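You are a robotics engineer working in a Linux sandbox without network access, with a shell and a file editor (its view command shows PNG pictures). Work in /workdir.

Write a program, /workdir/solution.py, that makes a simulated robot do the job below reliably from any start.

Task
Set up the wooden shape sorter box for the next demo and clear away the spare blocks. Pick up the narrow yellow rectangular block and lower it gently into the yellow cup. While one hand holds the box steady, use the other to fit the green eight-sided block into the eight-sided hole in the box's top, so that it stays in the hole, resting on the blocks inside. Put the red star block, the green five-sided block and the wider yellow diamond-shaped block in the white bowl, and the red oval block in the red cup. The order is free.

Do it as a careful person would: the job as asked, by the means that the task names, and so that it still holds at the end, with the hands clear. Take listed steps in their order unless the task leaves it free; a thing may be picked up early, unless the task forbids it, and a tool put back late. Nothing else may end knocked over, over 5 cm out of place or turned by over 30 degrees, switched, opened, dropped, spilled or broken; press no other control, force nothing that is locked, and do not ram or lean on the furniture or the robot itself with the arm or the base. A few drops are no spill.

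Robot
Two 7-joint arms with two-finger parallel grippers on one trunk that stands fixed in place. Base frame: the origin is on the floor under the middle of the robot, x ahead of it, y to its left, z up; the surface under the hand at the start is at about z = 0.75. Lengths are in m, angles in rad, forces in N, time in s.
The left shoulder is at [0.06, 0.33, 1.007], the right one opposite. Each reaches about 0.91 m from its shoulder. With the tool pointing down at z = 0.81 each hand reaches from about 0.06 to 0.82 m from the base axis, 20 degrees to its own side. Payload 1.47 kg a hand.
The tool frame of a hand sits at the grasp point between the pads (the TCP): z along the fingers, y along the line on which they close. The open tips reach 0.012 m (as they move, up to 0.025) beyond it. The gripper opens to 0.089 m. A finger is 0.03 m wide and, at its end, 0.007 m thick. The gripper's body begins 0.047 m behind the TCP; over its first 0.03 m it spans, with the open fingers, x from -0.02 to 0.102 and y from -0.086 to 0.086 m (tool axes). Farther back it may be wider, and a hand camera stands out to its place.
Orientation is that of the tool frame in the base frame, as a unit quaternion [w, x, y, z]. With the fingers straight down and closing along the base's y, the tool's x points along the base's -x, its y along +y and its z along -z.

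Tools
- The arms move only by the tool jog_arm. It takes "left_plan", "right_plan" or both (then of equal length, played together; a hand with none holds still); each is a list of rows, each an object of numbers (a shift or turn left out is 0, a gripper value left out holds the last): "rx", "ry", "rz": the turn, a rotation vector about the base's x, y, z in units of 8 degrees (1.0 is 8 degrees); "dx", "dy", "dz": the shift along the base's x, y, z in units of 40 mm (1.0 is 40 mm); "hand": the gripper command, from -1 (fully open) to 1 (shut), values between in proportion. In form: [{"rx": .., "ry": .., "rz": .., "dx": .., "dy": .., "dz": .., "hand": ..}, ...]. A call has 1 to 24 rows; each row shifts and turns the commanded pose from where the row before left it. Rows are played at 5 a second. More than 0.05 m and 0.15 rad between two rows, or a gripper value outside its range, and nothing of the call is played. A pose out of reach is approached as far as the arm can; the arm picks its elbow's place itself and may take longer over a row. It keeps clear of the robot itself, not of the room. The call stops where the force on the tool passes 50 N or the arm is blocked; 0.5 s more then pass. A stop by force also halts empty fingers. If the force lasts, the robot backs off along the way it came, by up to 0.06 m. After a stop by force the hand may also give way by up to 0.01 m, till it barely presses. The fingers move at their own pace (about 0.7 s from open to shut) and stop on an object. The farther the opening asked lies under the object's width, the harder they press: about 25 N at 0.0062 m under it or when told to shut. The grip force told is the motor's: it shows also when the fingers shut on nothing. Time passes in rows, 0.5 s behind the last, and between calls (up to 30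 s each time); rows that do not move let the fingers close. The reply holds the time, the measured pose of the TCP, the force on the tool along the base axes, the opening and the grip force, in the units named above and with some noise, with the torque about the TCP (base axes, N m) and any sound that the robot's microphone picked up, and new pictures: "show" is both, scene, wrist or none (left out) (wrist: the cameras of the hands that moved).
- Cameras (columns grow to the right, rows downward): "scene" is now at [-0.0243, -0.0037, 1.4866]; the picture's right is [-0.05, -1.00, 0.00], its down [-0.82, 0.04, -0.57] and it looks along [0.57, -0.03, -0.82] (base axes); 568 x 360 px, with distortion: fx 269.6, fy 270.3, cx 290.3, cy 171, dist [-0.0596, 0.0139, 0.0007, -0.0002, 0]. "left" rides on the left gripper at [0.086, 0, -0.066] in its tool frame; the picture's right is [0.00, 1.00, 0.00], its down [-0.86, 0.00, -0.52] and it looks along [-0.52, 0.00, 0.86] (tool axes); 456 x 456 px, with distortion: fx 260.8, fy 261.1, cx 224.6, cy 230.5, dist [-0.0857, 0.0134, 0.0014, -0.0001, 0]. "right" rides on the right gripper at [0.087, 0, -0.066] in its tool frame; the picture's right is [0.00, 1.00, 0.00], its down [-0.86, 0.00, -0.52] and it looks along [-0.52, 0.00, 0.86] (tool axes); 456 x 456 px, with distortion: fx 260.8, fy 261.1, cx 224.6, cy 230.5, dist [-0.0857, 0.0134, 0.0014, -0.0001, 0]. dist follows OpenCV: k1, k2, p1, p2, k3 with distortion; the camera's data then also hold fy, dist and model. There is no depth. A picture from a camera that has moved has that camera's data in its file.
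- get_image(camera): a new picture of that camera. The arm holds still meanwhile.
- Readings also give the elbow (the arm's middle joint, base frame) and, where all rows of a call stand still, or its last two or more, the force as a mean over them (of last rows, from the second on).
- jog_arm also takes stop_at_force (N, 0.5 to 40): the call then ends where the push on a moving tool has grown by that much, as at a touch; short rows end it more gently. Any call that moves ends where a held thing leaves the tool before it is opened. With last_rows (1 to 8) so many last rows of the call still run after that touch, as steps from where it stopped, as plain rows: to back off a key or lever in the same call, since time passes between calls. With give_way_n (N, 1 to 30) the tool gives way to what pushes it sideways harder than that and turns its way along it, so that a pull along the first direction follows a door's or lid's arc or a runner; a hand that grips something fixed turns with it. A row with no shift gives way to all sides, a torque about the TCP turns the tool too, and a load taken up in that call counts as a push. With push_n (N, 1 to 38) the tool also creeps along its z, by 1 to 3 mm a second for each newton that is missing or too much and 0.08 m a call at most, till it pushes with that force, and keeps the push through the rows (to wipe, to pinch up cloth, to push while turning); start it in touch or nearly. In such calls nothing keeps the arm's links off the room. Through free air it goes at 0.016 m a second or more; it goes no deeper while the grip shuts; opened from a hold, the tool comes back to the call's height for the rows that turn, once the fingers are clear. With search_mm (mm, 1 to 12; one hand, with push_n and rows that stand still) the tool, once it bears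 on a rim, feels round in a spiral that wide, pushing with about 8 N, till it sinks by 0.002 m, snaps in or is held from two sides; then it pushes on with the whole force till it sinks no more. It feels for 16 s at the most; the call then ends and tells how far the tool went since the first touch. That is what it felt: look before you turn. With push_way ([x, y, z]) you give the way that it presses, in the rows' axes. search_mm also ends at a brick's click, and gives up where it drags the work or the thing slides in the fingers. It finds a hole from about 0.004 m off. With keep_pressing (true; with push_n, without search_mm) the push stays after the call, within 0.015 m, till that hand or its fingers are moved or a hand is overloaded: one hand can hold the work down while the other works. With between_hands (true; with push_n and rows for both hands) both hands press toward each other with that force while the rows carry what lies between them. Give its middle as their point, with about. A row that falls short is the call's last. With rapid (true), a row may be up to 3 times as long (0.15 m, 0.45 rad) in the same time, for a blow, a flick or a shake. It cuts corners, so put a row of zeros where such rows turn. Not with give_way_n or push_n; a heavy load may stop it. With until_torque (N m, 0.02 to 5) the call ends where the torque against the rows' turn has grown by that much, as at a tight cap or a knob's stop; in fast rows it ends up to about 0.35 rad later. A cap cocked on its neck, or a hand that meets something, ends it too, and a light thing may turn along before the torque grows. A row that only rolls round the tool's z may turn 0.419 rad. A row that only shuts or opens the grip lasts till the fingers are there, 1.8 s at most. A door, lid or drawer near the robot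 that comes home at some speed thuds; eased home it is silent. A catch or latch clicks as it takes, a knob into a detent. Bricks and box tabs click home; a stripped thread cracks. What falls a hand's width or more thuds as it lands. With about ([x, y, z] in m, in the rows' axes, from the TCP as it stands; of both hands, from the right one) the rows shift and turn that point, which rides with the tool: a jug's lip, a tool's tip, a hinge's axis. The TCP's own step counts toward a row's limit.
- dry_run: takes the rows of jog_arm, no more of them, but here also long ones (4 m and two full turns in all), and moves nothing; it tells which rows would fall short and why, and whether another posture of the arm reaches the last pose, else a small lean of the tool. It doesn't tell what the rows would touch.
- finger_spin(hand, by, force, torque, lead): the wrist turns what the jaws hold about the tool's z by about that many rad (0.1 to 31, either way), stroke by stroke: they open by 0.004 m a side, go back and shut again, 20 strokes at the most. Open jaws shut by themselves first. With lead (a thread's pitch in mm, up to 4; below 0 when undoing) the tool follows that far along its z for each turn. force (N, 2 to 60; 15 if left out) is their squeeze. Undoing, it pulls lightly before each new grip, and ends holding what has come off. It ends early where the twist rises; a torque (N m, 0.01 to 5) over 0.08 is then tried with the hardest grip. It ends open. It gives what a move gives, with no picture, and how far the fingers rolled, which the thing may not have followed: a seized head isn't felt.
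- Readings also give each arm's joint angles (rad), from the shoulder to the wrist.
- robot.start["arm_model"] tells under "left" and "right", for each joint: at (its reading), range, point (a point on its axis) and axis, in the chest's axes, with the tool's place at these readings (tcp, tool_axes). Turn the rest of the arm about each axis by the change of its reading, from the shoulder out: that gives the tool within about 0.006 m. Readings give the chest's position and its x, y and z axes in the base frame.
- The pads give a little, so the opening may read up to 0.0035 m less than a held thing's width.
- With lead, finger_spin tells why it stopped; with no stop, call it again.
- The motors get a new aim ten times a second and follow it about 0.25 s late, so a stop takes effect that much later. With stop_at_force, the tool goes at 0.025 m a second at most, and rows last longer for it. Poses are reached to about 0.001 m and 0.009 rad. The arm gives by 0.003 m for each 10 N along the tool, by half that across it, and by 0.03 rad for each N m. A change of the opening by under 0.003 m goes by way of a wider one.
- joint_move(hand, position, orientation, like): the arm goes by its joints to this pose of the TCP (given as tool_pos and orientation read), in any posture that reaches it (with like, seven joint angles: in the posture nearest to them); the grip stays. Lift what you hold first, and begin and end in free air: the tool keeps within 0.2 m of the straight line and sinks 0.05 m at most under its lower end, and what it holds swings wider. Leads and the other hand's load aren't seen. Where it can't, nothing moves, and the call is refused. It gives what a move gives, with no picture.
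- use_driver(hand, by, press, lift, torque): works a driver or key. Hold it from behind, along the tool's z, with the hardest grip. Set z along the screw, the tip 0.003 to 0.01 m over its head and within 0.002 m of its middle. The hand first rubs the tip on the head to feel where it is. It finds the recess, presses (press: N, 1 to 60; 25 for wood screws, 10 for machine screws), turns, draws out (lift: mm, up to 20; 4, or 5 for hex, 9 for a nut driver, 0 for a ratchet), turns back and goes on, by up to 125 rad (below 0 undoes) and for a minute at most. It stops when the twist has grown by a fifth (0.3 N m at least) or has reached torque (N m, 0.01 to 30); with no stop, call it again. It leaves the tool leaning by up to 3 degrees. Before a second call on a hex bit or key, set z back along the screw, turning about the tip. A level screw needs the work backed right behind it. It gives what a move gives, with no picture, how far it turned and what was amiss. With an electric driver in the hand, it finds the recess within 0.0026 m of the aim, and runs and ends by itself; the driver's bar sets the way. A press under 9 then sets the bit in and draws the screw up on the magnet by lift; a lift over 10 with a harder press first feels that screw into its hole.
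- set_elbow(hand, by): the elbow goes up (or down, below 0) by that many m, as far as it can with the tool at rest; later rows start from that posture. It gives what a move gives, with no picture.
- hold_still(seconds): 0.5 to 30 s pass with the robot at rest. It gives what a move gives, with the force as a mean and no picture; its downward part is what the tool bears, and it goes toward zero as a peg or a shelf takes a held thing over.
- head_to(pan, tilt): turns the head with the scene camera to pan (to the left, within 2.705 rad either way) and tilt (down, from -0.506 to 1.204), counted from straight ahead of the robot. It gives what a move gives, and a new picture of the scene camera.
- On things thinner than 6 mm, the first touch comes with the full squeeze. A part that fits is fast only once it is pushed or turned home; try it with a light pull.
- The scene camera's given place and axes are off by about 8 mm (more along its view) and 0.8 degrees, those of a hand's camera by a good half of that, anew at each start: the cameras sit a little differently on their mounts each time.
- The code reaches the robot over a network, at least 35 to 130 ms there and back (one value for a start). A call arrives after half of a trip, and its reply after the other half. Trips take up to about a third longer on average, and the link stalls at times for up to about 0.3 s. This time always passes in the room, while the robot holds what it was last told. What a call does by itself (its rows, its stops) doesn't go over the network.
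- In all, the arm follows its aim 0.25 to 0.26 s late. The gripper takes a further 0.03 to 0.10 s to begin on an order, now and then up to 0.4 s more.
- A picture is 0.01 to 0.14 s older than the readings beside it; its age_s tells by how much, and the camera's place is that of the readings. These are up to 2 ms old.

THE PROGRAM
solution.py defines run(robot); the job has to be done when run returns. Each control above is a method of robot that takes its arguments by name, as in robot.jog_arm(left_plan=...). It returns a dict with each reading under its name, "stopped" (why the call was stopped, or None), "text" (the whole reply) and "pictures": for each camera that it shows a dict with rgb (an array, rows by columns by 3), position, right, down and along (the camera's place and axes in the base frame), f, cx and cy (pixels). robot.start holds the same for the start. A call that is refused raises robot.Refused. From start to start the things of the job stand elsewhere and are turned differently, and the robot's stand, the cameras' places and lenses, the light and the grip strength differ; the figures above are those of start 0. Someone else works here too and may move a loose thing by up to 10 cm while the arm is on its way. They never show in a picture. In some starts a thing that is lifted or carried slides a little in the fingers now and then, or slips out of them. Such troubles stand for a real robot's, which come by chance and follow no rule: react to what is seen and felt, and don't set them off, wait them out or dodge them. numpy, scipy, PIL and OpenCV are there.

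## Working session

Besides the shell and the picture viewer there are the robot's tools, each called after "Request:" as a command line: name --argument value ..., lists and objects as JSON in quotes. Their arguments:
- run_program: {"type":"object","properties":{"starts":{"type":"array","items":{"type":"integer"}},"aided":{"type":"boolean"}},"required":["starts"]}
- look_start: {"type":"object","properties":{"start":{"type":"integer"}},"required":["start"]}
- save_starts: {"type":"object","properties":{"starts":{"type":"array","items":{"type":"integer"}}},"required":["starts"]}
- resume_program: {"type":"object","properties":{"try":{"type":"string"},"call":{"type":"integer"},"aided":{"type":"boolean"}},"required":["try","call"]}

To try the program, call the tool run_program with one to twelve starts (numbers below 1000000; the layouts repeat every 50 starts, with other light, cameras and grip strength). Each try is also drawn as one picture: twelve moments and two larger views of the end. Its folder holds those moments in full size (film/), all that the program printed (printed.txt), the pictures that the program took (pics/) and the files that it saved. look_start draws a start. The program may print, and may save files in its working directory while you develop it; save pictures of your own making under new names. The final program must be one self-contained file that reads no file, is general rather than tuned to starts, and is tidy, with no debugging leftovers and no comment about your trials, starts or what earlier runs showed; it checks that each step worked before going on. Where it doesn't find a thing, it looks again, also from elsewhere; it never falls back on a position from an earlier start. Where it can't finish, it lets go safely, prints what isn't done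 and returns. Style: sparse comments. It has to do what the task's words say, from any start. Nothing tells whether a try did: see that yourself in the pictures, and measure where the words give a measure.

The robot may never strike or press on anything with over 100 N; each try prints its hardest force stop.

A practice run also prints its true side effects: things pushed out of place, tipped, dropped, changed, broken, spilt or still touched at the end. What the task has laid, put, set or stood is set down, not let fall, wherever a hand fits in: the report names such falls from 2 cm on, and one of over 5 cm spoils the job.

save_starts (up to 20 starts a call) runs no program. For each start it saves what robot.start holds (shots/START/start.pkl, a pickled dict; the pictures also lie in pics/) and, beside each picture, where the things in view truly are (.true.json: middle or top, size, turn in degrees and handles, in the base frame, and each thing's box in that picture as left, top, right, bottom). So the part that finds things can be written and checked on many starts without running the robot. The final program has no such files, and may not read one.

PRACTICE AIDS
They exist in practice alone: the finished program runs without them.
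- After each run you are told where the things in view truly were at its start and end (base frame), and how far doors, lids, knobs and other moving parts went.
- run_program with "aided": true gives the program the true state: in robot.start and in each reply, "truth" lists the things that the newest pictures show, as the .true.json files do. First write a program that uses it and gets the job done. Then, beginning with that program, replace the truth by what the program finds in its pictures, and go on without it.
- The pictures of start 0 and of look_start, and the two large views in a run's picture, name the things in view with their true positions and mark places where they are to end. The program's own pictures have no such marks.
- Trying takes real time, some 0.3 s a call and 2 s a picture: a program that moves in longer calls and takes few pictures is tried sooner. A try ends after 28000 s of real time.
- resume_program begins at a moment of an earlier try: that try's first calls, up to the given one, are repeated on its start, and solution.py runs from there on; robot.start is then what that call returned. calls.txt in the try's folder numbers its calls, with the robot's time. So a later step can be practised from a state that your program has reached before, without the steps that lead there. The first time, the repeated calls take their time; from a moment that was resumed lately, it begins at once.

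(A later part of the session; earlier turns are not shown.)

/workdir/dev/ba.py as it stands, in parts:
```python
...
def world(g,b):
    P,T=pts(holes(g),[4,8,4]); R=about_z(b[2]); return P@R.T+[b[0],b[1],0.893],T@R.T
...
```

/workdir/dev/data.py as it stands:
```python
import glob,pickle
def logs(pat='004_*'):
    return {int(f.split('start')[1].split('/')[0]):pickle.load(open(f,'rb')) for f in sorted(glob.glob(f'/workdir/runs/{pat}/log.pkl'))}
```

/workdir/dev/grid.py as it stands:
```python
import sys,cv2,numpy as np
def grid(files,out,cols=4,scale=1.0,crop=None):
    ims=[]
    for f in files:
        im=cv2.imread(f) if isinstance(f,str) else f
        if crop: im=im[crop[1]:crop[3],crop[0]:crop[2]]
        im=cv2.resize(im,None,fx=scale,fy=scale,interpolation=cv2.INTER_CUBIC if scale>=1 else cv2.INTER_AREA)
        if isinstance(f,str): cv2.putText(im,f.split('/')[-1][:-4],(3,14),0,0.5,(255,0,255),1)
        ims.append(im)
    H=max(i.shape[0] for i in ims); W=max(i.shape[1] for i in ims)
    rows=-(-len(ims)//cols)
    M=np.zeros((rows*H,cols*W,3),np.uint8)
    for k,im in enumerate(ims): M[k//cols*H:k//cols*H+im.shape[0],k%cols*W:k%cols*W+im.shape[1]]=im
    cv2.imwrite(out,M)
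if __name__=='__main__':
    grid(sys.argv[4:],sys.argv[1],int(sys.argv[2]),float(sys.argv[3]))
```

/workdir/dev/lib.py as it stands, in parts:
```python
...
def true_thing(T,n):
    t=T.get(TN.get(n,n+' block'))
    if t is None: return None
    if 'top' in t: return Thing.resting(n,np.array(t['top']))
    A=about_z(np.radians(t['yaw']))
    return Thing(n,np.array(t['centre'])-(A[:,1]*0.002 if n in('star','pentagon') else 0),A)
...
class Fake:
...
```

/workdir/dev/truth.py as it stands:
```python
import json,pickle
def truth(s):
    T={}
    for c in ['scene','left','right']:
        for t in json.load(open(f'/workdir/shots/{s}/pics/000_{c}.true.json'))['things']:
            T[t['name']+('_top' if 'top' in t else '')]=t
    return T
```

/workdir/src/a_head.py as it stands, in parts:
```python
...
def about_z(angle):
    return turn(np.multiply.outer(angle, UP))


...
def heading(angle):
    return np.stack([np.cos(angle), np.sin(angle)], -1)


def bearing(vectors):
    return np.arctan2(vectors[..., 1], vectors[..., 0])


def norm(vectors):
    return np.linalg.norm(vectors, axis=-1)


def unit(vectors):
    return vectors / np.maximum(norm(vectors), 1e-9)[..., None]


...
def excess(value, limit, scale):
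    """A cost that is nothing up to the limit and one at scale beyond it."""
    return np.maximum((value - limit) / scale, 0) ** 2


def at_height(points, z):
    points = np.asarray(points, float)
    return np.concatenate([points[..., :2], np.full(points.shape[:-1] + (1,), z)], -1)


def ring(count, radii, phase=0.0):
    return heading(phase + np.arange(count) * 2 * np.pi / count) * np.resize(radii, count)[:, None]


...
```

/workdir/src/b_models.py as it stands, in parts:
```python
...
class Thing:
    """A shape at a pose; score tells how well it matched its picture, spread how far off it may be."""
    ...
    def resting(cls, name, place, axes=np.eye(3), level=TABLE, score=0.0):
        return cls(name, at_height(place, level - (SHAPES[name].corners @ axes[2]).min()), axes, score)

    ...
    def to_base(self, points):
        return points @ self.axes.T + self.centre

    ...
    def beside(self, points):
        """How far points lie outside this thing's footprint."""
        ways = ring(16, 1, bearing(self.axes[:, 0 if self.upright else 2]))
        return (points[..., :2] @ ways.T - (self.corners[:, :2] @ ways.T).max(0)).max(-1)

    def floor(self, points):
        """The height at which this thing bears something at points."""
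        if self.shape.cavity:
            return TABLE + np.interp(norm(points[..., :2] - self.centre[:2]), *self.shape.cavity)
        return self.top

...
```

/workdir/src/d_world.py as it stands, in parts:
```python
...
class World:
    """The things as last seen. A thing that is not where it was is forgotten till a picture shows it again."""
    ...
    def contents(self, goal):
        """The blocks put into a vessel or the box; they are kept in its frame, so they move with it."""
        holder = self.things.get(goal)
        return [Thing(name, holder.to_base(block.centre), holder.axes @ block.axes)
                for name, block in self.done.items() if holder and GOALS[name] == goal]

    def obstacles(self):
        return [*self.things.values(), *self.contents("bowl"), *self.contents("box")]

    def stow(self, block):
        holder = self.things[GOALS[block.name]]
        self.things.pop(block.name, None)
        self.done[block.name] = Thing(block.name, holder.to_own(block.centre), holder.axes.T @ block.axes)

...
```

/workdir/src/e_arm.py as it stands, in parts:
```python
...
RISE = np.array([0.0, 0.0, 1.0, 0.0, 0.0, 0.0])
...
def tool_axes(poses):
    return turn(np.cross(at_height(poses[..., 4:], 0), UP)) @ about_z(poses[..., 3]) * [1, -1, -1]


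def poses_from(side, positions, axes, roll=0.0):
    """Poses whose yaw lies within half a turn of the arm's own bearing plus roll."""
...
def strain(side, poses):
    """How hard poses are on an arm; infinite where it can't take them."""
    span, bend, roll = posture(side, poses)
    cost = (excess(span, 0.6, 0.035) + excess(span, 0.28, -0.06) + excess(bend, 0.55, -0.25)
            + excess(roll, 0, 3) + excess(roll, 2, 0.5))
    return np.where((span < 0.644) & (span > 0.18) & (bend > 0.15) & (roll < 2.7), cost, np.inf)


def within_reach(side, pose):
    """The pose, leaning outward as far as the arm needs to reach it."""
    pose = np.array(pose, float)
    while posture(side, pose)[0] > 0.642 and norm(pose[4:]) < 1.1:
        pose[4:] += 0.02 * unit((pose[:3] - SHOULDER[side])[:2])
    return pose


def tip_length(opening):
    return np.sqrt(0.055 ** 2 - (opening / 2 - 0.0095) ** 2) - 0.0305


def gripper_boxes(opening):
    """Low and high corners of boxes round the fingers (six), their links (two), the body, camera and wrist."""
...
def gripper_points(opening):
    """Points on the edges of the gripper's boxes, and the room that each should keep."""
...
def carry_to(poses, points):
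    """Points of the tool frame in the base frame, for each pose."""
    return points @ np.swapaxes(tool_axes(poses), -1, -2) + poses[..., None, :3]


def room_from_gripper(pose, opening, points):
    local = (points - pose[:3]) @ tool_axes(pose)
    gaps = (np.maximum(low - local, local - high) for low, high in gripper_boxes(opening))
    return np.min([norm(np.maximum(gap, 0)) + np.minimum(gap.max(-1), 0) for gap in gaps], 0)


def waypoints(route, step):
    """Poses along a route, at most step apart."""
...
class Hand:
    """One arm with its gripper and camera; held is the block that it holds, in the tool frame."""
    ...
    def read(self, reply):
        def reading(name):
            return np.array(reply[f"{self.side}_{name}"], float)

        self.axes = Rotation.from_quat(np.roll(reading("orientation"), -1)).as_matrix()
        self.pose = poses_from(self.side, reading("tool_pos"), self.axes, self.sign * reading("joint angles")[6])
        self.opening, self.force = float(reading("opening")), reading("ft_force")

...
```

```bash
cd /workdir && cat > src/f_plan.py <<'EOF'


# ---------------------------------------------------------------- planning

LEANS = (0.0, 0.1, 0.2, 0.3, 0.42, 0.55, -0.2, -0.4)
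GRASP_PLAY, RELEASE_PLAY = 0.016, 0.005
TALL_GEAR = np.array([0.78, 0.47]), 0.17  # the bench's far left corner, which the hands keep away from
SIDE_GEAR = -0.45, TABLE + 0.09  # and its right end, which they keep above
FREE_SPOTS = np.array(list(itertools.product(np.arange(0.42, 0.67, 0.04), np.arange(-0.28, 0.29, 0.04))))


class Plan:
    """A pose for a hand, with the block's pose there, its width between the pads, and how it is to stand later."""

    def __init__(self, hand, pose, cost, block=None, width=0.0, rest=None):
        self.hand, self.pose, self.cost, self.block, self.width, self.rest = hand, pose, cost, block, width, rest

    def held(self):
        axes = tool_axes(self.pose)
        return Thing(self.block.name, (self.block.centre - self.pose[:3]) @ axes, axes.T @ self.block.axes)


def cheapest(plans):
    return min((plan for plan in plans if plan and plan.cost < np.inf), key=lambda plan: plan.cost, default=None)


def apart(a, b):
    return norm((a - b)[..., :3]) + 0.15 * norm((a - b)[..., 3:])


def grasps_on(hand, block):
    """Grasps from above, and for a lying block those that let a quarter turn stand it up."""
    ways = [(way, lean, False) for way in block.shape.grips @ block.axes.T if abs(way[2]) < 0.17 for lean in LEANS]
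    if not block.upright:
        ways.append((np.cross(UP, block.axes[:, 2]), -0.5, True))
    for (way, lean, erects), sign in itertools.product(ways, (1, -1)):
        way = sign * unit(at_height(way, 0))
        span = (block.corners - block.centre) @ way
        yaw = bearing(way) + QUARTER
        axes = tool_axes(np.r_[0, 0, 0, yaw, lean * heading(yaw)])
        middle = block.centre + way * (span.max() + span.min()) / 2
        if erects:
            tip = at_height(middle, max(middle[2] - 0.008, block.bottom + 0.0105))
        else:
            tip = at_height(middle, block.top) + axes[:, 2] * (0.014 if block.name == "octagon" else 0.016)
        pose = poses_from(hand.side, tip - axes[:, 2] * tip_length(np.ptp(span)), axes)
        end = -np.sign(block.axes[:, 2] @ axes[:, 2])
        rest = np.diag([1, end, end]) if erects or block.upright else block.axes
        yield Plan(hand, pose, lean ** 2 + np.ptp(span) / 0.02, block, np.ptp(span), rest)


class Planner:
    def __init__(self, world, hands):
        self.world, self.hands = world, hands

    def other(self, hand):
        return self.hands[hand is self.hands[0]]

    def crowding(self, poses, opening, held=None, skip=None, wanted=0.012):
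        """What it costs that the gripper, and the block that it holds, come nearer to things than wanted."""
        local, margins = gripper_points(opening)
        own = np.ones(len(local), bool)
        if held:
            load = np.r_[held.corners, (held.corners + np.roll(held.corners, 1, 0)) / 2]
            local, margins = np.r_[local, load], np.r_[margins, np.zeros(len(load))]
            own = np.r_[own, np.zeros(len(load), bool)]
        points = carry_to(poses, local)
        over_table = (points[:, own, 2] - margins[own]).min(1) - TABLE
        cost = np.where(over_table < 0.001, np.inf, excess(over_table, 0.006, -0.006))
        for thing in self.world.obstacles():
            near = ((points[..., 2] < thing.top + wanted + 0.01)
                    & (norm(points[..., :2] - thing.centre[:2]) < thing.shape.radius + wanted + 0.04))
            if thing.name == skip or not near.any():
                continue
            entered = (thing.beside(poses) < 0) & (thing.name not in GOALS) & (wanted < 0.02)
            near &= own | ~entered[:, None]
            room = np.ones(near.shape)
            room[near] = thing.room(points[near], np.broadcast_to(entered[:, None], near.shape)[near])
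            room = (room - margins).min(1)
            cost += np.where(room < np.where(entered, -0.004, 0.001), np.inf, 3 * excess(room, wanted, -wanted))
        cost += excess(norm(points[..., :2] - TALL_GEAR[0]).min(1), TALL_GEAR[1] + wanted, -0.05)
        beyond = np.minimum(SIDE_GEAR[0] - points[..., 1], SIDE_GEAR[1] - points[..., 2])[:, margins > 0]
        return cost + excess(beyond.max(1), -0.01, 0.025)

    def costs(self, hand, poses, opening, held=None, skip=None):
        """The costs of coming straight down to poses."""
        cost = np.maximum(strain(hand.side, poses), strain(hand.side, poses + 0.03 * RISE))
        able = cost < np.inf
        if able.any():
            cost[able] += self.crowding(poses[able], opening, held, skip)
        return cost + 0.4 * np.minimum(apart(poses, hand.pose) / 0.06, 1)

    def spots(self, name, goal):
        """Places in a goal, or else on the table, for a block, each with a cost; and the yaws to try there."""
        yaws = np.arange(24) * np.pi / 12
        if goal is None:
            things = [thing for thing in self.world.obstacles() if thing.name != name]
            room = np.min([thing.beside(FREE_SPOTS) - 0.05 * (thing.name == "box") for thing in things], 0)
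            home = self.world.things.get(GOALS[name])
            onward = min(norm(home.centre - at) for at in SHOULDER.values()) if home else np.inf
            far = [norm(FREE_SPOTS - at[:2]) for at in SHOULDER.values() if not home or norm(home.centre - at) <= onward]
            cost = excess(room, 0.1, -0.03) + excess(np.max(far, 0), 0.58, 0.08)
            best = np.argsort(cost)[:24]
            return FREE_SPOTS[best], cost[best], yaws[::2]
        if goal.name == "box":
            return goal.to_base(at_height([HOLE], 0))[:, :2], np.zeros(1), bearing(goal.axes[:, 0]) + yaws[::3]
        if goal.name != "bowl":
            offsets = np.r_[[[0, 0]], ring(8, 0.002), ring(12, 0.0045)]
            return goal.centre[:2] + offsets, excess(norm(offsets), 0, 0.006), yaws
        offsets = np.concatenate([ring(18, radius) for radius in (0.018, 0.025, 0.032, 0.04)])
        places, inside = goal.centre[:2] + offsets, self.world.contents("bowl")
        cost = ((norm(offsets) - (0.018 if len(inside) == 2 else 0.027)) / 0.012) ** 2
        if len(inside) == 1:
            cost += norm(places - inside[0].centre[:2]) / 0.006 - 7
        return places, cost, yaws

    def placements(self, grasp, held, goal, avoid=()):
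        """Ways to set a held block down in a goal, or on the table if that is None; the cheapest come first."""
        places, place_costs, yaws = self.spots(held.name, goal)
        place_costs = place_costs + sum(4 * np.exp(-(norm(places - spot[:2]) / 0.012) ** 2) for spot in avoid)
        i, j = np.divmod(np.arange(len(places) * len(yaws)), len(yaws))
        centres, axes = at_height(places[i], 0), (about_z(yaws) @ grasp.rest)[j]
        corners = held.shape.corners @ np.swapaxes(axes, 1, 2) + centres[:, None]
        level = TABLE if goal is None else SEAT if goal.name == "box" else goal.floor(corners)
        centres[:, 2] = (level - corners[..., 2]).max(1)
        tools = axes @ held.axes.T
        poses = poses_from(grasp.hand.side, centres - tools @ held.centre, tools)
        cost, clear = place_costs[i], 0.0
        if goal and goal.name == "box":
            if abs(grasp.rest[2, 2]) < 0.9:
                return
            tips = carry_to(poses, gripper_points(grasp.width)[0])[..., 2].min(1)
            lift = np.maximum(BOX_TOP + 0.0015 - tips, 0)
            poses[:, 2], centres[:, 2], clear = poses[:, 2] + lift, centres[:, 2] + lift, 0.012
        elif goal:
            cost = cost + excess(centres[:, 2] + corners[..., 2].min(1), goal.floor(goal.centre), 0.015)
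        cost = cost + self.costs(grasp.hand, poses + clear * RISE, grasp.width + RELEASE_PLAY, held, held.name)
        for k in np.argsort(cost)[:np.isfinite(cost).sum()]:
            yield Plan(grasp.hand, poses[k], cost[k], Thing(held.name, centres[k], axes[k]), grasp.width)

    def grasp(self, block):
        """The best grasp on a block, given where it has to go; it may be one for setting it aside first."""
        goal, known = self.world.things.get(GOALS[block.name]), {}

        def onward(grasp, goal):
            key = (grasp.hand.side, goal is None, round(grasp.width, 3), *np.abs(grasp.held().axes[:, 2]).round(1),
                   *np.round([tool_axes(grasp.pose)[2, 0], grasp.rest[2, 2] ** 2], 2))
            if key not in known:
                plan = next(self.placements(grasp, grasp.held(), goal), None)
                known[key] = plan.cost if plan else np.inf
            return known[key]

        grasps = [grasp for hand in self.hands for grasp in grasps_on(hand, block)]
        for hand in self.hands:
            own = [grasp for grasp in grasps if grasp.hand is hand]
            for width in {round(grasp.width, 3) for grasp in own}:
                alike = [grasp for grasp in own if round(grasp.width, 3) == width]
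                costs = self.costs(hand, np.array([grasp.pose for grasp in alike]), width + GRASP_PLAY, skip=block.name)
                for grasp, cost in zip(alike, costs):
                    grasp.cost += cost
        standing = Thing.resting(block.name, block.centre)
        eventual = min(onward(grasp, goal) for hand in self.hands for grasp in grasps_on(hand, standing))
        if eventual == np.inf:
            return None
        best = None
        for grasp in sorted(grasps, key=lambda plan: plan.cost):
            if grasp.cost + eventual >= (best.cost if best else np.inf):
                break
            aside = eventual + (5 if abs(grasp.rest[2, 2]) > 0.9 else 9)
            grasp.direct = onward(grasp, goal) < aside or onward(grasp, goal) < aside + onward(grasp, None)
            grasp.cost += onward(grasp, goal) if grasp.direct else aside + onward(grasp, None)
            best = cheapest([best, grasp])
        return best

    def steadying(self, fitting):
        """A pose in which the other hand bears on the box's top, clear of the hand that fits the octagon."""
        hand, box = self.other(fitting.hand), self.world.things["box"]
        marks = np.array([(0.052, 0.05), (0.052, -0.05), (0.025, 0.052), (0.025, -0.05), (0.055, -0.025),
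                          (-0.01, 0.058), (-0.04, 0.058)])
        choices = np.array(list(itertools.product(range(len(marks)), np.arange(24) * np.pi / 12,
                                                  (0.35, 0.55, 0.75, 0.95), (0, np.pi))))
        mark, way, lean, flip = choices.T
        axes = tool_axes(np.c_[np.zeros((len(way), 3)), way + flip, lean[:, None] * heading(way)])
        touch = box.to_base(at_height(marks, box.shape.height / 2))[mark.astype(int)]
        edge = tip_length(0) * axes[..., 2] - 0.015 * np.sign(axes[:, 2:, 0]) * axes[..., 0]
        poses = poses_from(hand.side, touch - edge, axes)
        cost = self.costs(hand, poses + 0.012 * RISE, 0.0) + excess(lean, 0.55, 0.5)
        able = np.argsort(cost)[:min(np.isfinite(cost).sum(), 400)]
        poses, cost = poses[able], cost[able]
        local = gripper_points(0.0)[0]
        points = carry_to(poses, local)
        room = np.min([room_from_gripper(fitting.pose + rise * RISE, fitting.width + RELEASE_PLAY, points).min(1)
                       for rise in (-0.03, 0.0, 0.04, 0.09)], 0, initial=1)
        cost += np.where(room < 0.012, np.inf, 4 * excess(room, 0.06, -0.05))
        return cheapest(Plan(hand, pose, value) for pose, value in zip(poses, cost))

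    def route(self, hand, goal):
        """Up, across and down to a goal, no higher than it takes to pass everything well."""
        other, routes = self.other(hand), []
        lowest = max(hand.pose[2], goal[2])
        middle = (hand.pose + goal) / 2
        drawn_back = np.r_[min(middle[0], 0.42), np.clip(middle[1], -0.3, 0.25), middle[2:]]
        for height, via in itertools.product(np.arange(lowest, max(lowest, 1.08) + 0.01, 0.03), ([], [drawn_back])):
            route = [within_reach(hand.side, np.r_[pose[:2], height, pose[3:]]) for pose in (hand.pose, *via, goal)]
            poses = waypoints(route, 0.03)
            room = room_from_gripper(other.pose, other.opening, carry_to(poses, gripper_points(hand.opening)[0])).min()
            crowding = self.crowding(poses, hand.opening, hand.held, wanted=0.045).max()
            cost = min(crowding, 100) + 4 * excess(room, 0.05, -0.04) + 2 * height + 0.3 * len(via)
            routes.append((cost, route + [goal]))
        return min(routes, key=lambda entry: entry[0])[1]
EOF
cd dev && cat > p1.py <<'EOF'
from lib import *
def setup(s):
    S=pickle.load(open(f'/workdir/shots/{s}/start.pkl','rb')); T=truth(s)
    W=World(); H=[Hand(Fake(S),h) for h in('left','right')]
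    for n in SHAPES:
        t=true_thing(T,n)
        if t is not None: W.things[n]=t
    return W,H,Planner(W,H)
def lean(p): return tool_axes(p)[2,0]
if __name__=='__main__':
  for s in map(int,sys.argv[1:]) if len(sys.argv)>1 else range(40):
    W,H,P=setup(s); t0=time.time(); o=f'{s:2d}'
    for n in GOALS:
        if n not in W.things or GOALS[n] not in W.things: o+=f' |{n[:3]} unseen'; W.things.pop(n,None); continue
        o+=f' |{n[:3]} '
        for k in range(3):
            g=P.grasp(W.things[n])
            if g is None: o+='NONE'; break
            W.things.pop(n)
            p=next(P.placements(g,g.held(),W.things[GOALS[n]] if g.direct else None))
            o+=f'{g.hand.side[0]}{lean(g.pose):+.1f} {g.cost-p.cost:.0f}/{p.cost:.0f}'
            if g.direct:
                if n=='octagon':
                    st=P.steadying(p); o+=' NOSTEADY' if st is None else f' st {st.cost:.1f} {lean(st.pose):+.1f}'
                W.stow(p.block); break
            W.things[n]=p.block; o+='>'
    print(o,f'{time.time()-t0:.0f}s',flush=True)
EOF
time python p1.py
```

```text
 0 |rec l+0.2 2/3 |ova unseen |dia r+0.0 2/1 |sta r+0.0 2/1 |pen r+0.0 2/3 |oct l-0.4 2/0 st 0.8 -0.5 10s
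 1 |rec r+0.1 2/3 |ova unseen |dia r-0.2 2/1 |sta r+0.0 2/1 |pen r-0.2 2/5 |oct r+0.0 2/0 st 1.9 -0.7 11s
 2 |rec l+0.3 2/4 |ova r+0.0 2/2 |dia r-0.2 2/1 |sta r+0.0 2/1 |pen r+0.2 3/7 |oct l-0.4 2/1 st 5.2 -0.8 13s
 3 |rec r+0.4 3/4 |ova unseen |dia r-0.2 2/1 |sta r+0.0 2/1 |pen r-0.2 2/6 |oct l-0.4 2/1 st 4.4 -0.8 13s
 4 |rec r+0.1 2/3 |ova r+0.0 2/2 |dia r+0.0 2/1 |sta r-0.2 4/2 |pen r-0.2 2/6 |oct l-0.2 2/0 st 1.0 -0.7 14s
 5 |rec l+0.1 2/3 |ova r+0.0 2/2 |dia r+0.0 2/1 |sta r+0.0 2/2 |pen r-0.2 2/7 |oct l-0.4 3/0 st 2.0 -0.7 14s
 6 |rec r+0.4 2/4 |ova r+0.0 2/2 |dia r+0.0 2/1 |sta r+0.0 2/1 |pen r-0.2 2/4 |oct l+0.0 2/0 st 0.7 -0.5 13s
 7 |rec l+0.0 2/3 |ova r+0.2 2/2 |dia r+0.0 2/1 |sta r+0.4 3/2 |pen r-0.2 2/4 |oct r-0.4 2/1 st 1.4 -0.7 16s
 8 |rec l+0.4 2/5 |ova r+0.0 2/2 |dia r+0.0 2/1 |sta r+0.0 2/1 |pen r+0.0 2/3 |oct l+0.4 4/1 st 2.9 -0.8 11s
 9 |rec r+0.2 2/3 |ova r+0.2 3/3 |dia r+0.1 2/1 |sta r+0.3 3/2 |pen r+0.4 3/7 |oct l+0.0 2/0 st 1.5 -0.7 9s
10 |rec l-0.2 4/3 |ova r+0.0 2/2 |dia r+0.0 2/1 |sta r+0.0 2/1 |pen r+0.0 2/3 |oct l-0.4 2/1 st 4.8 -0.8 13s
11 |rec l+0.0 2/3 |ova r+0.0 2/2 |dia r-0.2 2/1 |sta r-0.2 2/1 |pen r-0.2 2/5 |oct l+0.0 2/0 NOSTEADY 15s
12 |rec l+0.0 2/3 |ova unseen |dia r+0.0 2/1 |sta r+0.0 2/1 |pen r+0.0 3/4 |oct r+0.1 2/0 NOSTEADY 10s
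13 |rec r+0.1 2/3 |ova l+0.3 3/4 |dia r+0.0 2/1 |sta r-0.2 2/1 |pen r+0.0 2/4 |oct l+0.0 2/0 st 1.2 -0.7 13s
14 |rec l+0.3 2/3 |ova r+0.1 4/2 |dia l+0.1 2/1 |sta r+0.0 2/2 |pen r-0.4 2/7 |oct l+0.2 3/0 st 2.3 -0.7 16s
15 |rec l+0.3 2/3 |ova r+0.0 2/2 |dia r+0.0 2/1 |sta r-0.2 2/2 |pen r+0.0 2/3 |oct l-0.4 2/1 st 3.9 -0.7 15s
16 |rec l+0.2 2/3 |ova unseen |dia r+0.0 2/1 |sta r+0.0 2/1 |pen r-0.2 2/4 |oct r+0.0 2/0 NOSTEADY 11s
17 |rec l+0.0 2/3 |ova r+0.0 2/2 |dia r-0.2 2/1 |sta r-0.2 2/2 |pen r-0.4 2/7 |oct l-0.2 2/0 st 0.9 -0.7 14s
18 |rec l+0.2 2/3 |ova r+0.2 3/5 |dia l+0.2 2/1 |sta r-0.2 4/1 |pen r+0.1 2/4 |oct r+0.0 2/0 st 0.6 -0.5 14s
19 |rec unseen |ova l-0.2 10/0>r+0.0 2/2 |dia r+0.0 2/1 |sta r+0.0 2/1 |pen r-0.2 1/7 |oct r+0.3 2/0 st 2.8 -0.7 13s
20 |rec r+0.0 2/3 |ova unseen |dia r+0.0 2/1 |sta r-0.2 2/2 |pen r+0.0 3/3 |oct r+0.2 2/0 st 2.2 -0.7 10s
21 |rec l+0.5 3/7 |ova l+0.1 2/2 |dia r-0.2 2/1 |sta r+0.0 2/1 |pen r+0.0 2/3 |oct l+0.0 3/0 st 3.2 -0.8 18s
22 |rec r+0.1 2/3 |ova r+0.0 2/2 |dia r+0.0 2/1 |sta r+0.0 2/2 |pen r-0.4 2/7 |oct l-0.2 2/0 NOSTEADY 14s
23 |rec l+0.0 10/1>r+0.4 2/4 |ova unseen |dia l+0.0 2/1 |sta l+0.0 2/1 |pen r+0.0 2/4 |oct l+0.0 2/0 st 4.7 -0.8 17s
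24 |rec r+0.5 3/5 |ova r+0.0 4/6 |dia r+0.0 2/1 |sta r+0.0 2/1 |pen r+0.0 2/3 |oct l+0.1 2/0 st 1.0 -0.7 14s
25 |rec l+0.1 2/3 |ova r+0.0 2/2 |dia r-0.2 2/1 |sta r+0.0 2/1 |pen r+0.2 2/5 |oct r+0.1 2/0 st 1.3 -0.7 12s
26 |rec l+0.2 2/3 |ova r-0.2 2/2 |dia r-0.4 2/1 |sta r-0.2 2/2 |pen l+0.4 3/7 |oct r-0.2 2/0 st 1.3 -0.7 12s
27 |rec l+0.0 2/3 |ova r+0.0 2/2 |dia l+0.4 2/1 |sta r+0.0 2/1 |pen r-0.2 2/6 |oct r+0.0 2/0 st 4.2 -0.7 17s
28 |rec l+0.3 2/3 |ova r+0.0 2/2 |dia r+0.0 2/1 |sta l+0.0 3/1 |pen r+0.1 2/4 |oct r+0.2 2/0 st 2.4 -0.7 23s
29 |rec l+0.0 2/3 |ova unseen |dia l+0.4 2/1 |sta r-0.2 2/1 |pen r-0.2 3/4 |oct r+0.0 2/0 NOSTEADY 12s
30 |rec l+0.3 2/3 |ova l+0.1 2/2 |dia r+0.0 2/1 |sta r+0.0 2/1 |pen r+0.0 2/3 |oct l+0.0 2/0 st 0.7 -0.5 16s
31 |rec r+0.3 2/3 |ova r+0.0 2/2 |dia r+0.0 2/1 |sta r+0.0 3/1 |pen r+0.0 3/4 |oct l+0.0 2/0 st 3.0 -0.7 15s
32 |rec l+0.0 2/3 |ova r+0.0 2/2 |dia l+0.1 2/1 |sta l+0.0 2/1 |pen l+0.0 2/3 |oct l+0.0 2/0 st 3.7 -0.8 20s
33 |rec l+0.1 2/3 |ova l+0.0 2/2 |dia r-0.4 2/1 |sta r+0.0 2/1 |pen r+0.0 2/3 |oct r-0.4 2/1 NOSTEADY 15s
34 |rec l+0.1 2/3 |ova r+0.1 2/2 |dia r+0.0 2/1 |sta r+0.0 2/2 |pen r+0.0 2/4 |oct l+0.2 2/0 st 2.2 -0.8 13s
35 |rec unseen |ova r+0.0 2/2 |dia r+0.0 2/1 |sta r+0.0 2/1 |pen r+0.0 3/3 |oct l+0.0 2/0 st 2.2 -0.7 10s
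36 |rec l+0.4 2/5 |ova r+0.0 2/2 |dia r+0.0 2/1 |sta r+0.0 3/1 |pen r+0.0 3/4 |oct l+0.1 2/0 st 1.4 -0.7 11s
37 |rec r+0.2 2/3 |ova r+0.0 2/2 |dia r+0.0 2/1 |sta r+0.0 2/1 |pen r+0.0 2/3 |oct r+0.2 3/0 st 3.4 -0.8 11s
38 |rec l+0.0 2/3 |ova r+0.0 2/2 |dia r-0.2 2/1 |sta r+0.0 2/1 |pen r-0.2 2/8 |oct l-0.2 2/0 st 1.8 -0.7 13s
39 |rec r+0.0 2/3 |ova r+0.1 2/2 |dia r-0.2 2/1 |sta r+0.0 2/1 |pen r+0.0 2/4 |oct l+0.0 2/0 st 1.2 -0.7 13s
real	9m5.689s
user	14m18.912s
sys	0m18.975s
```

```bash
cd /workdir && python - <<'EOF'
s=open('src/f_plan.py').read()
a=s.index("    def steadying(self, fitting):"); b=s.index("    def route(self")
s=s[:a]+'''    def steadying(self, fittings):
        """The best of the ways to fit the octagon, with a pose in which the other hand then bears on the box."""
        hand, box = self.other(fittings[0].hand), self.world.things["box"]
        mark, way, lean, flip = np.array(list(itertools.product(
            range(len(HOLDS)), np.arange(24) * np.pi / 12, (0.35, 0.55, 0.75, 0.95), (0, np.pi)))).T
        axes = tool_axes(np.c_[np.zeros((len(way), 3)), way + flip, lean[:, None] * heading(way)])
        touch = box.to_base(at_height(HOLDS, box.shape.height / 2))[mark.astype(int)]
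        edge = tip_length(0) * axes[..., 2] - 0.015 * np.sign(axes[:, 2:, 0]) * axes[..., 0]
        poses = poses_from(hand.side, touch - edge, axes)
        costs = self.costs(hand, poses + 0.012 * RISE, 0.0) + excess(lean, 0.55, 0.5)
        best, pair = np.inf, None
        for fitting, k in sorted(itertools.product(fittings, np.flatnonzero(costs < np.inf)),
                                 key=lambda entry: entry[0].cost + costs[entry[1]]):
            if fitting.cost + costs[k] >= best:
                break
            points = carry_to(poses[k] + np.array([[-0.09], [-0.04], [0.0], [0.03]]) * RISE, SHUT_GRIPPER)
            room = room_from_gripper(fitting.pose, fitting.width + RELEASE_PLAY, points).min()
            cost = fitting.cost + costs[k] + 4 * excess(room, 0.05, -0.04)
            if room > 0.01 and cost < best:
                best, pair = cost, (fitting, Plan(hand, poses[k], cost))
        return pair

'''+s[b:]
s=s.replace('''FREE_SPOTS =''','''HOLDS = np.array([(0.054, 0.052), (0.054, -0.052), (0.025, 0.054), (0.025, -0.054), (0.057, -0.025),
                  (-0.01, 0.059), (-0.04, 0.059)])  # solid places on the box's top, in its frame
SHUT_GRIPPER = gripper_points(0.0)[0]
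FREE_SPOTS =''')
s=s.replace("3 * excess(room, wanted, -wanted))","3 * excess(room, wanted, -wanted))\n            cost += excess(room, 0.004, -0.003)")
open('src/f_plan.py','w').write(s)
s=open('src/e_arm.py').read()
s=s.replace("excess(span, 0.6, 0.035)","excess(span, 0.61, 0.03)")
s=s.replace('''    gaps = (np.maximum(low - local, local - high) for low, high in gripper_boxes(opening))
    return np.min([norm(np.maximum(gap, 0)) + np.minimum(gap.max(-1), 0) for gap in gaps], 0)''','''    low, high = np.swapaxes(gripper_boxes(opening), 0, 1)
    gaps = np.maximum(low - local[..., None, :], local[..., None, :] - high)
    return (norm(np.maximum(gaps, 0)) + np.minimum(gaps.max(-1), 0)).min(-1)''')
open('src/e_arm.py','w').write(s)
EOF
cd dev && cat > p2.py <<'EOF'
from p1 import *
for s in map(int,sys.argv[1:]) if len(sys.argv)>1 else range(40):
    W,H,P=setup(s); o=f'{s:2d} {W.things["box"].centre[:2]} {np.degrees(bearing(W.things["box"].axes[:,0])):4.0f}'; W.things.pop('rectangle',0); W.things.pop('octagon',0); t0=time.time()
    b=Thing.resting('octagon',np.array([.5,0]))
    for h in H:
        G={round(lean(g.pose),1):g for g in grasps_on(h,b)}
        o+=' |'+h.side[0]
        for l in (0,.3,-.4):
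            F=list(P.placements(G[l],G[l].held(),W.things['box']))
            r=P.steadying(F) if F else None
            o+=f' {r[1].cost:4.1f}({lean(r[1].pose):+.1f})' if r else '   -- ' if not F else ' NONE '
    print(o,f'{time.time()-t0:.0f}s',flush=True)
EOF
export OMP_NUM_THREADS=1; (python p2.py 11 12 16 22 29 > /tmp/a &  python p2.py 33 2 10 23 0 > /tmp/b; wait); cat /tmp/a /tmp/b
```

```text
11 [0.39 0.18]  -64 |l  2.0(-0.7)  1.6(-0.7)  1.7(-0.5) |r  1.0(-0.5)  1.1(-0.7)  0.9(-0.5) 16s
12 [0.55 0.19]    9 |l  2.3(-0.8)  4.3(-0.8)  1.4(-0.7) |r  2.2(-0.5)  1.5(-0.7)  1.5(-0.5) 18s
16 [0.49 0.18]   19 |l  2.0(-0.8)  2.5(-0.8)  1.1(-0.5) |r  1.7(-0.5)  1.3(-0.7)  1.3(-0.3) 17s
22 [0.55 0.13]  -41 |l  2.6(-0.7)  2.7(-0.8)  2.2(-0.7) |r  2.0(-0.3)  1.8(-0.5)  1.4(-0.3) 26s
29 [0.44 0.1 ]   -4 |l  1.9(-0.7)  2.6(-0.8)  1.1(-0.3) |r  1.7(-0.5)  1.1(-0.7)  1.3(-0.5) 25s
33 [0.45 0.18]  -84 |l  1.6(-0.5)  1.4(-0.7)  1.4(-0.5) |r  1.0(-0.5)  1.2(-0.7)  1.0(-0.5) 14s
 2 [0.72 0.19]  126 |l   --   1.8(-0.7)  5.4(-0.8) |r   --    --    --  1s
10 [0.72 0.23]  140 |l   --   2.2(-0.8)  4.9(-0.8) |r   --    --    --  0s
23 [0.71 0.18]  -91 |l  2.1(-0.7)  2.9(-0.8)  3.0(+0.7) |r   --    --    --  2s
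 0 [0.55 0.15]  105 |l  1.1(-0.5)  1.2(-0.7)  1.1(-0.5) |r   --   1.8(-0.7)  1.5(-0.5) 6s
```

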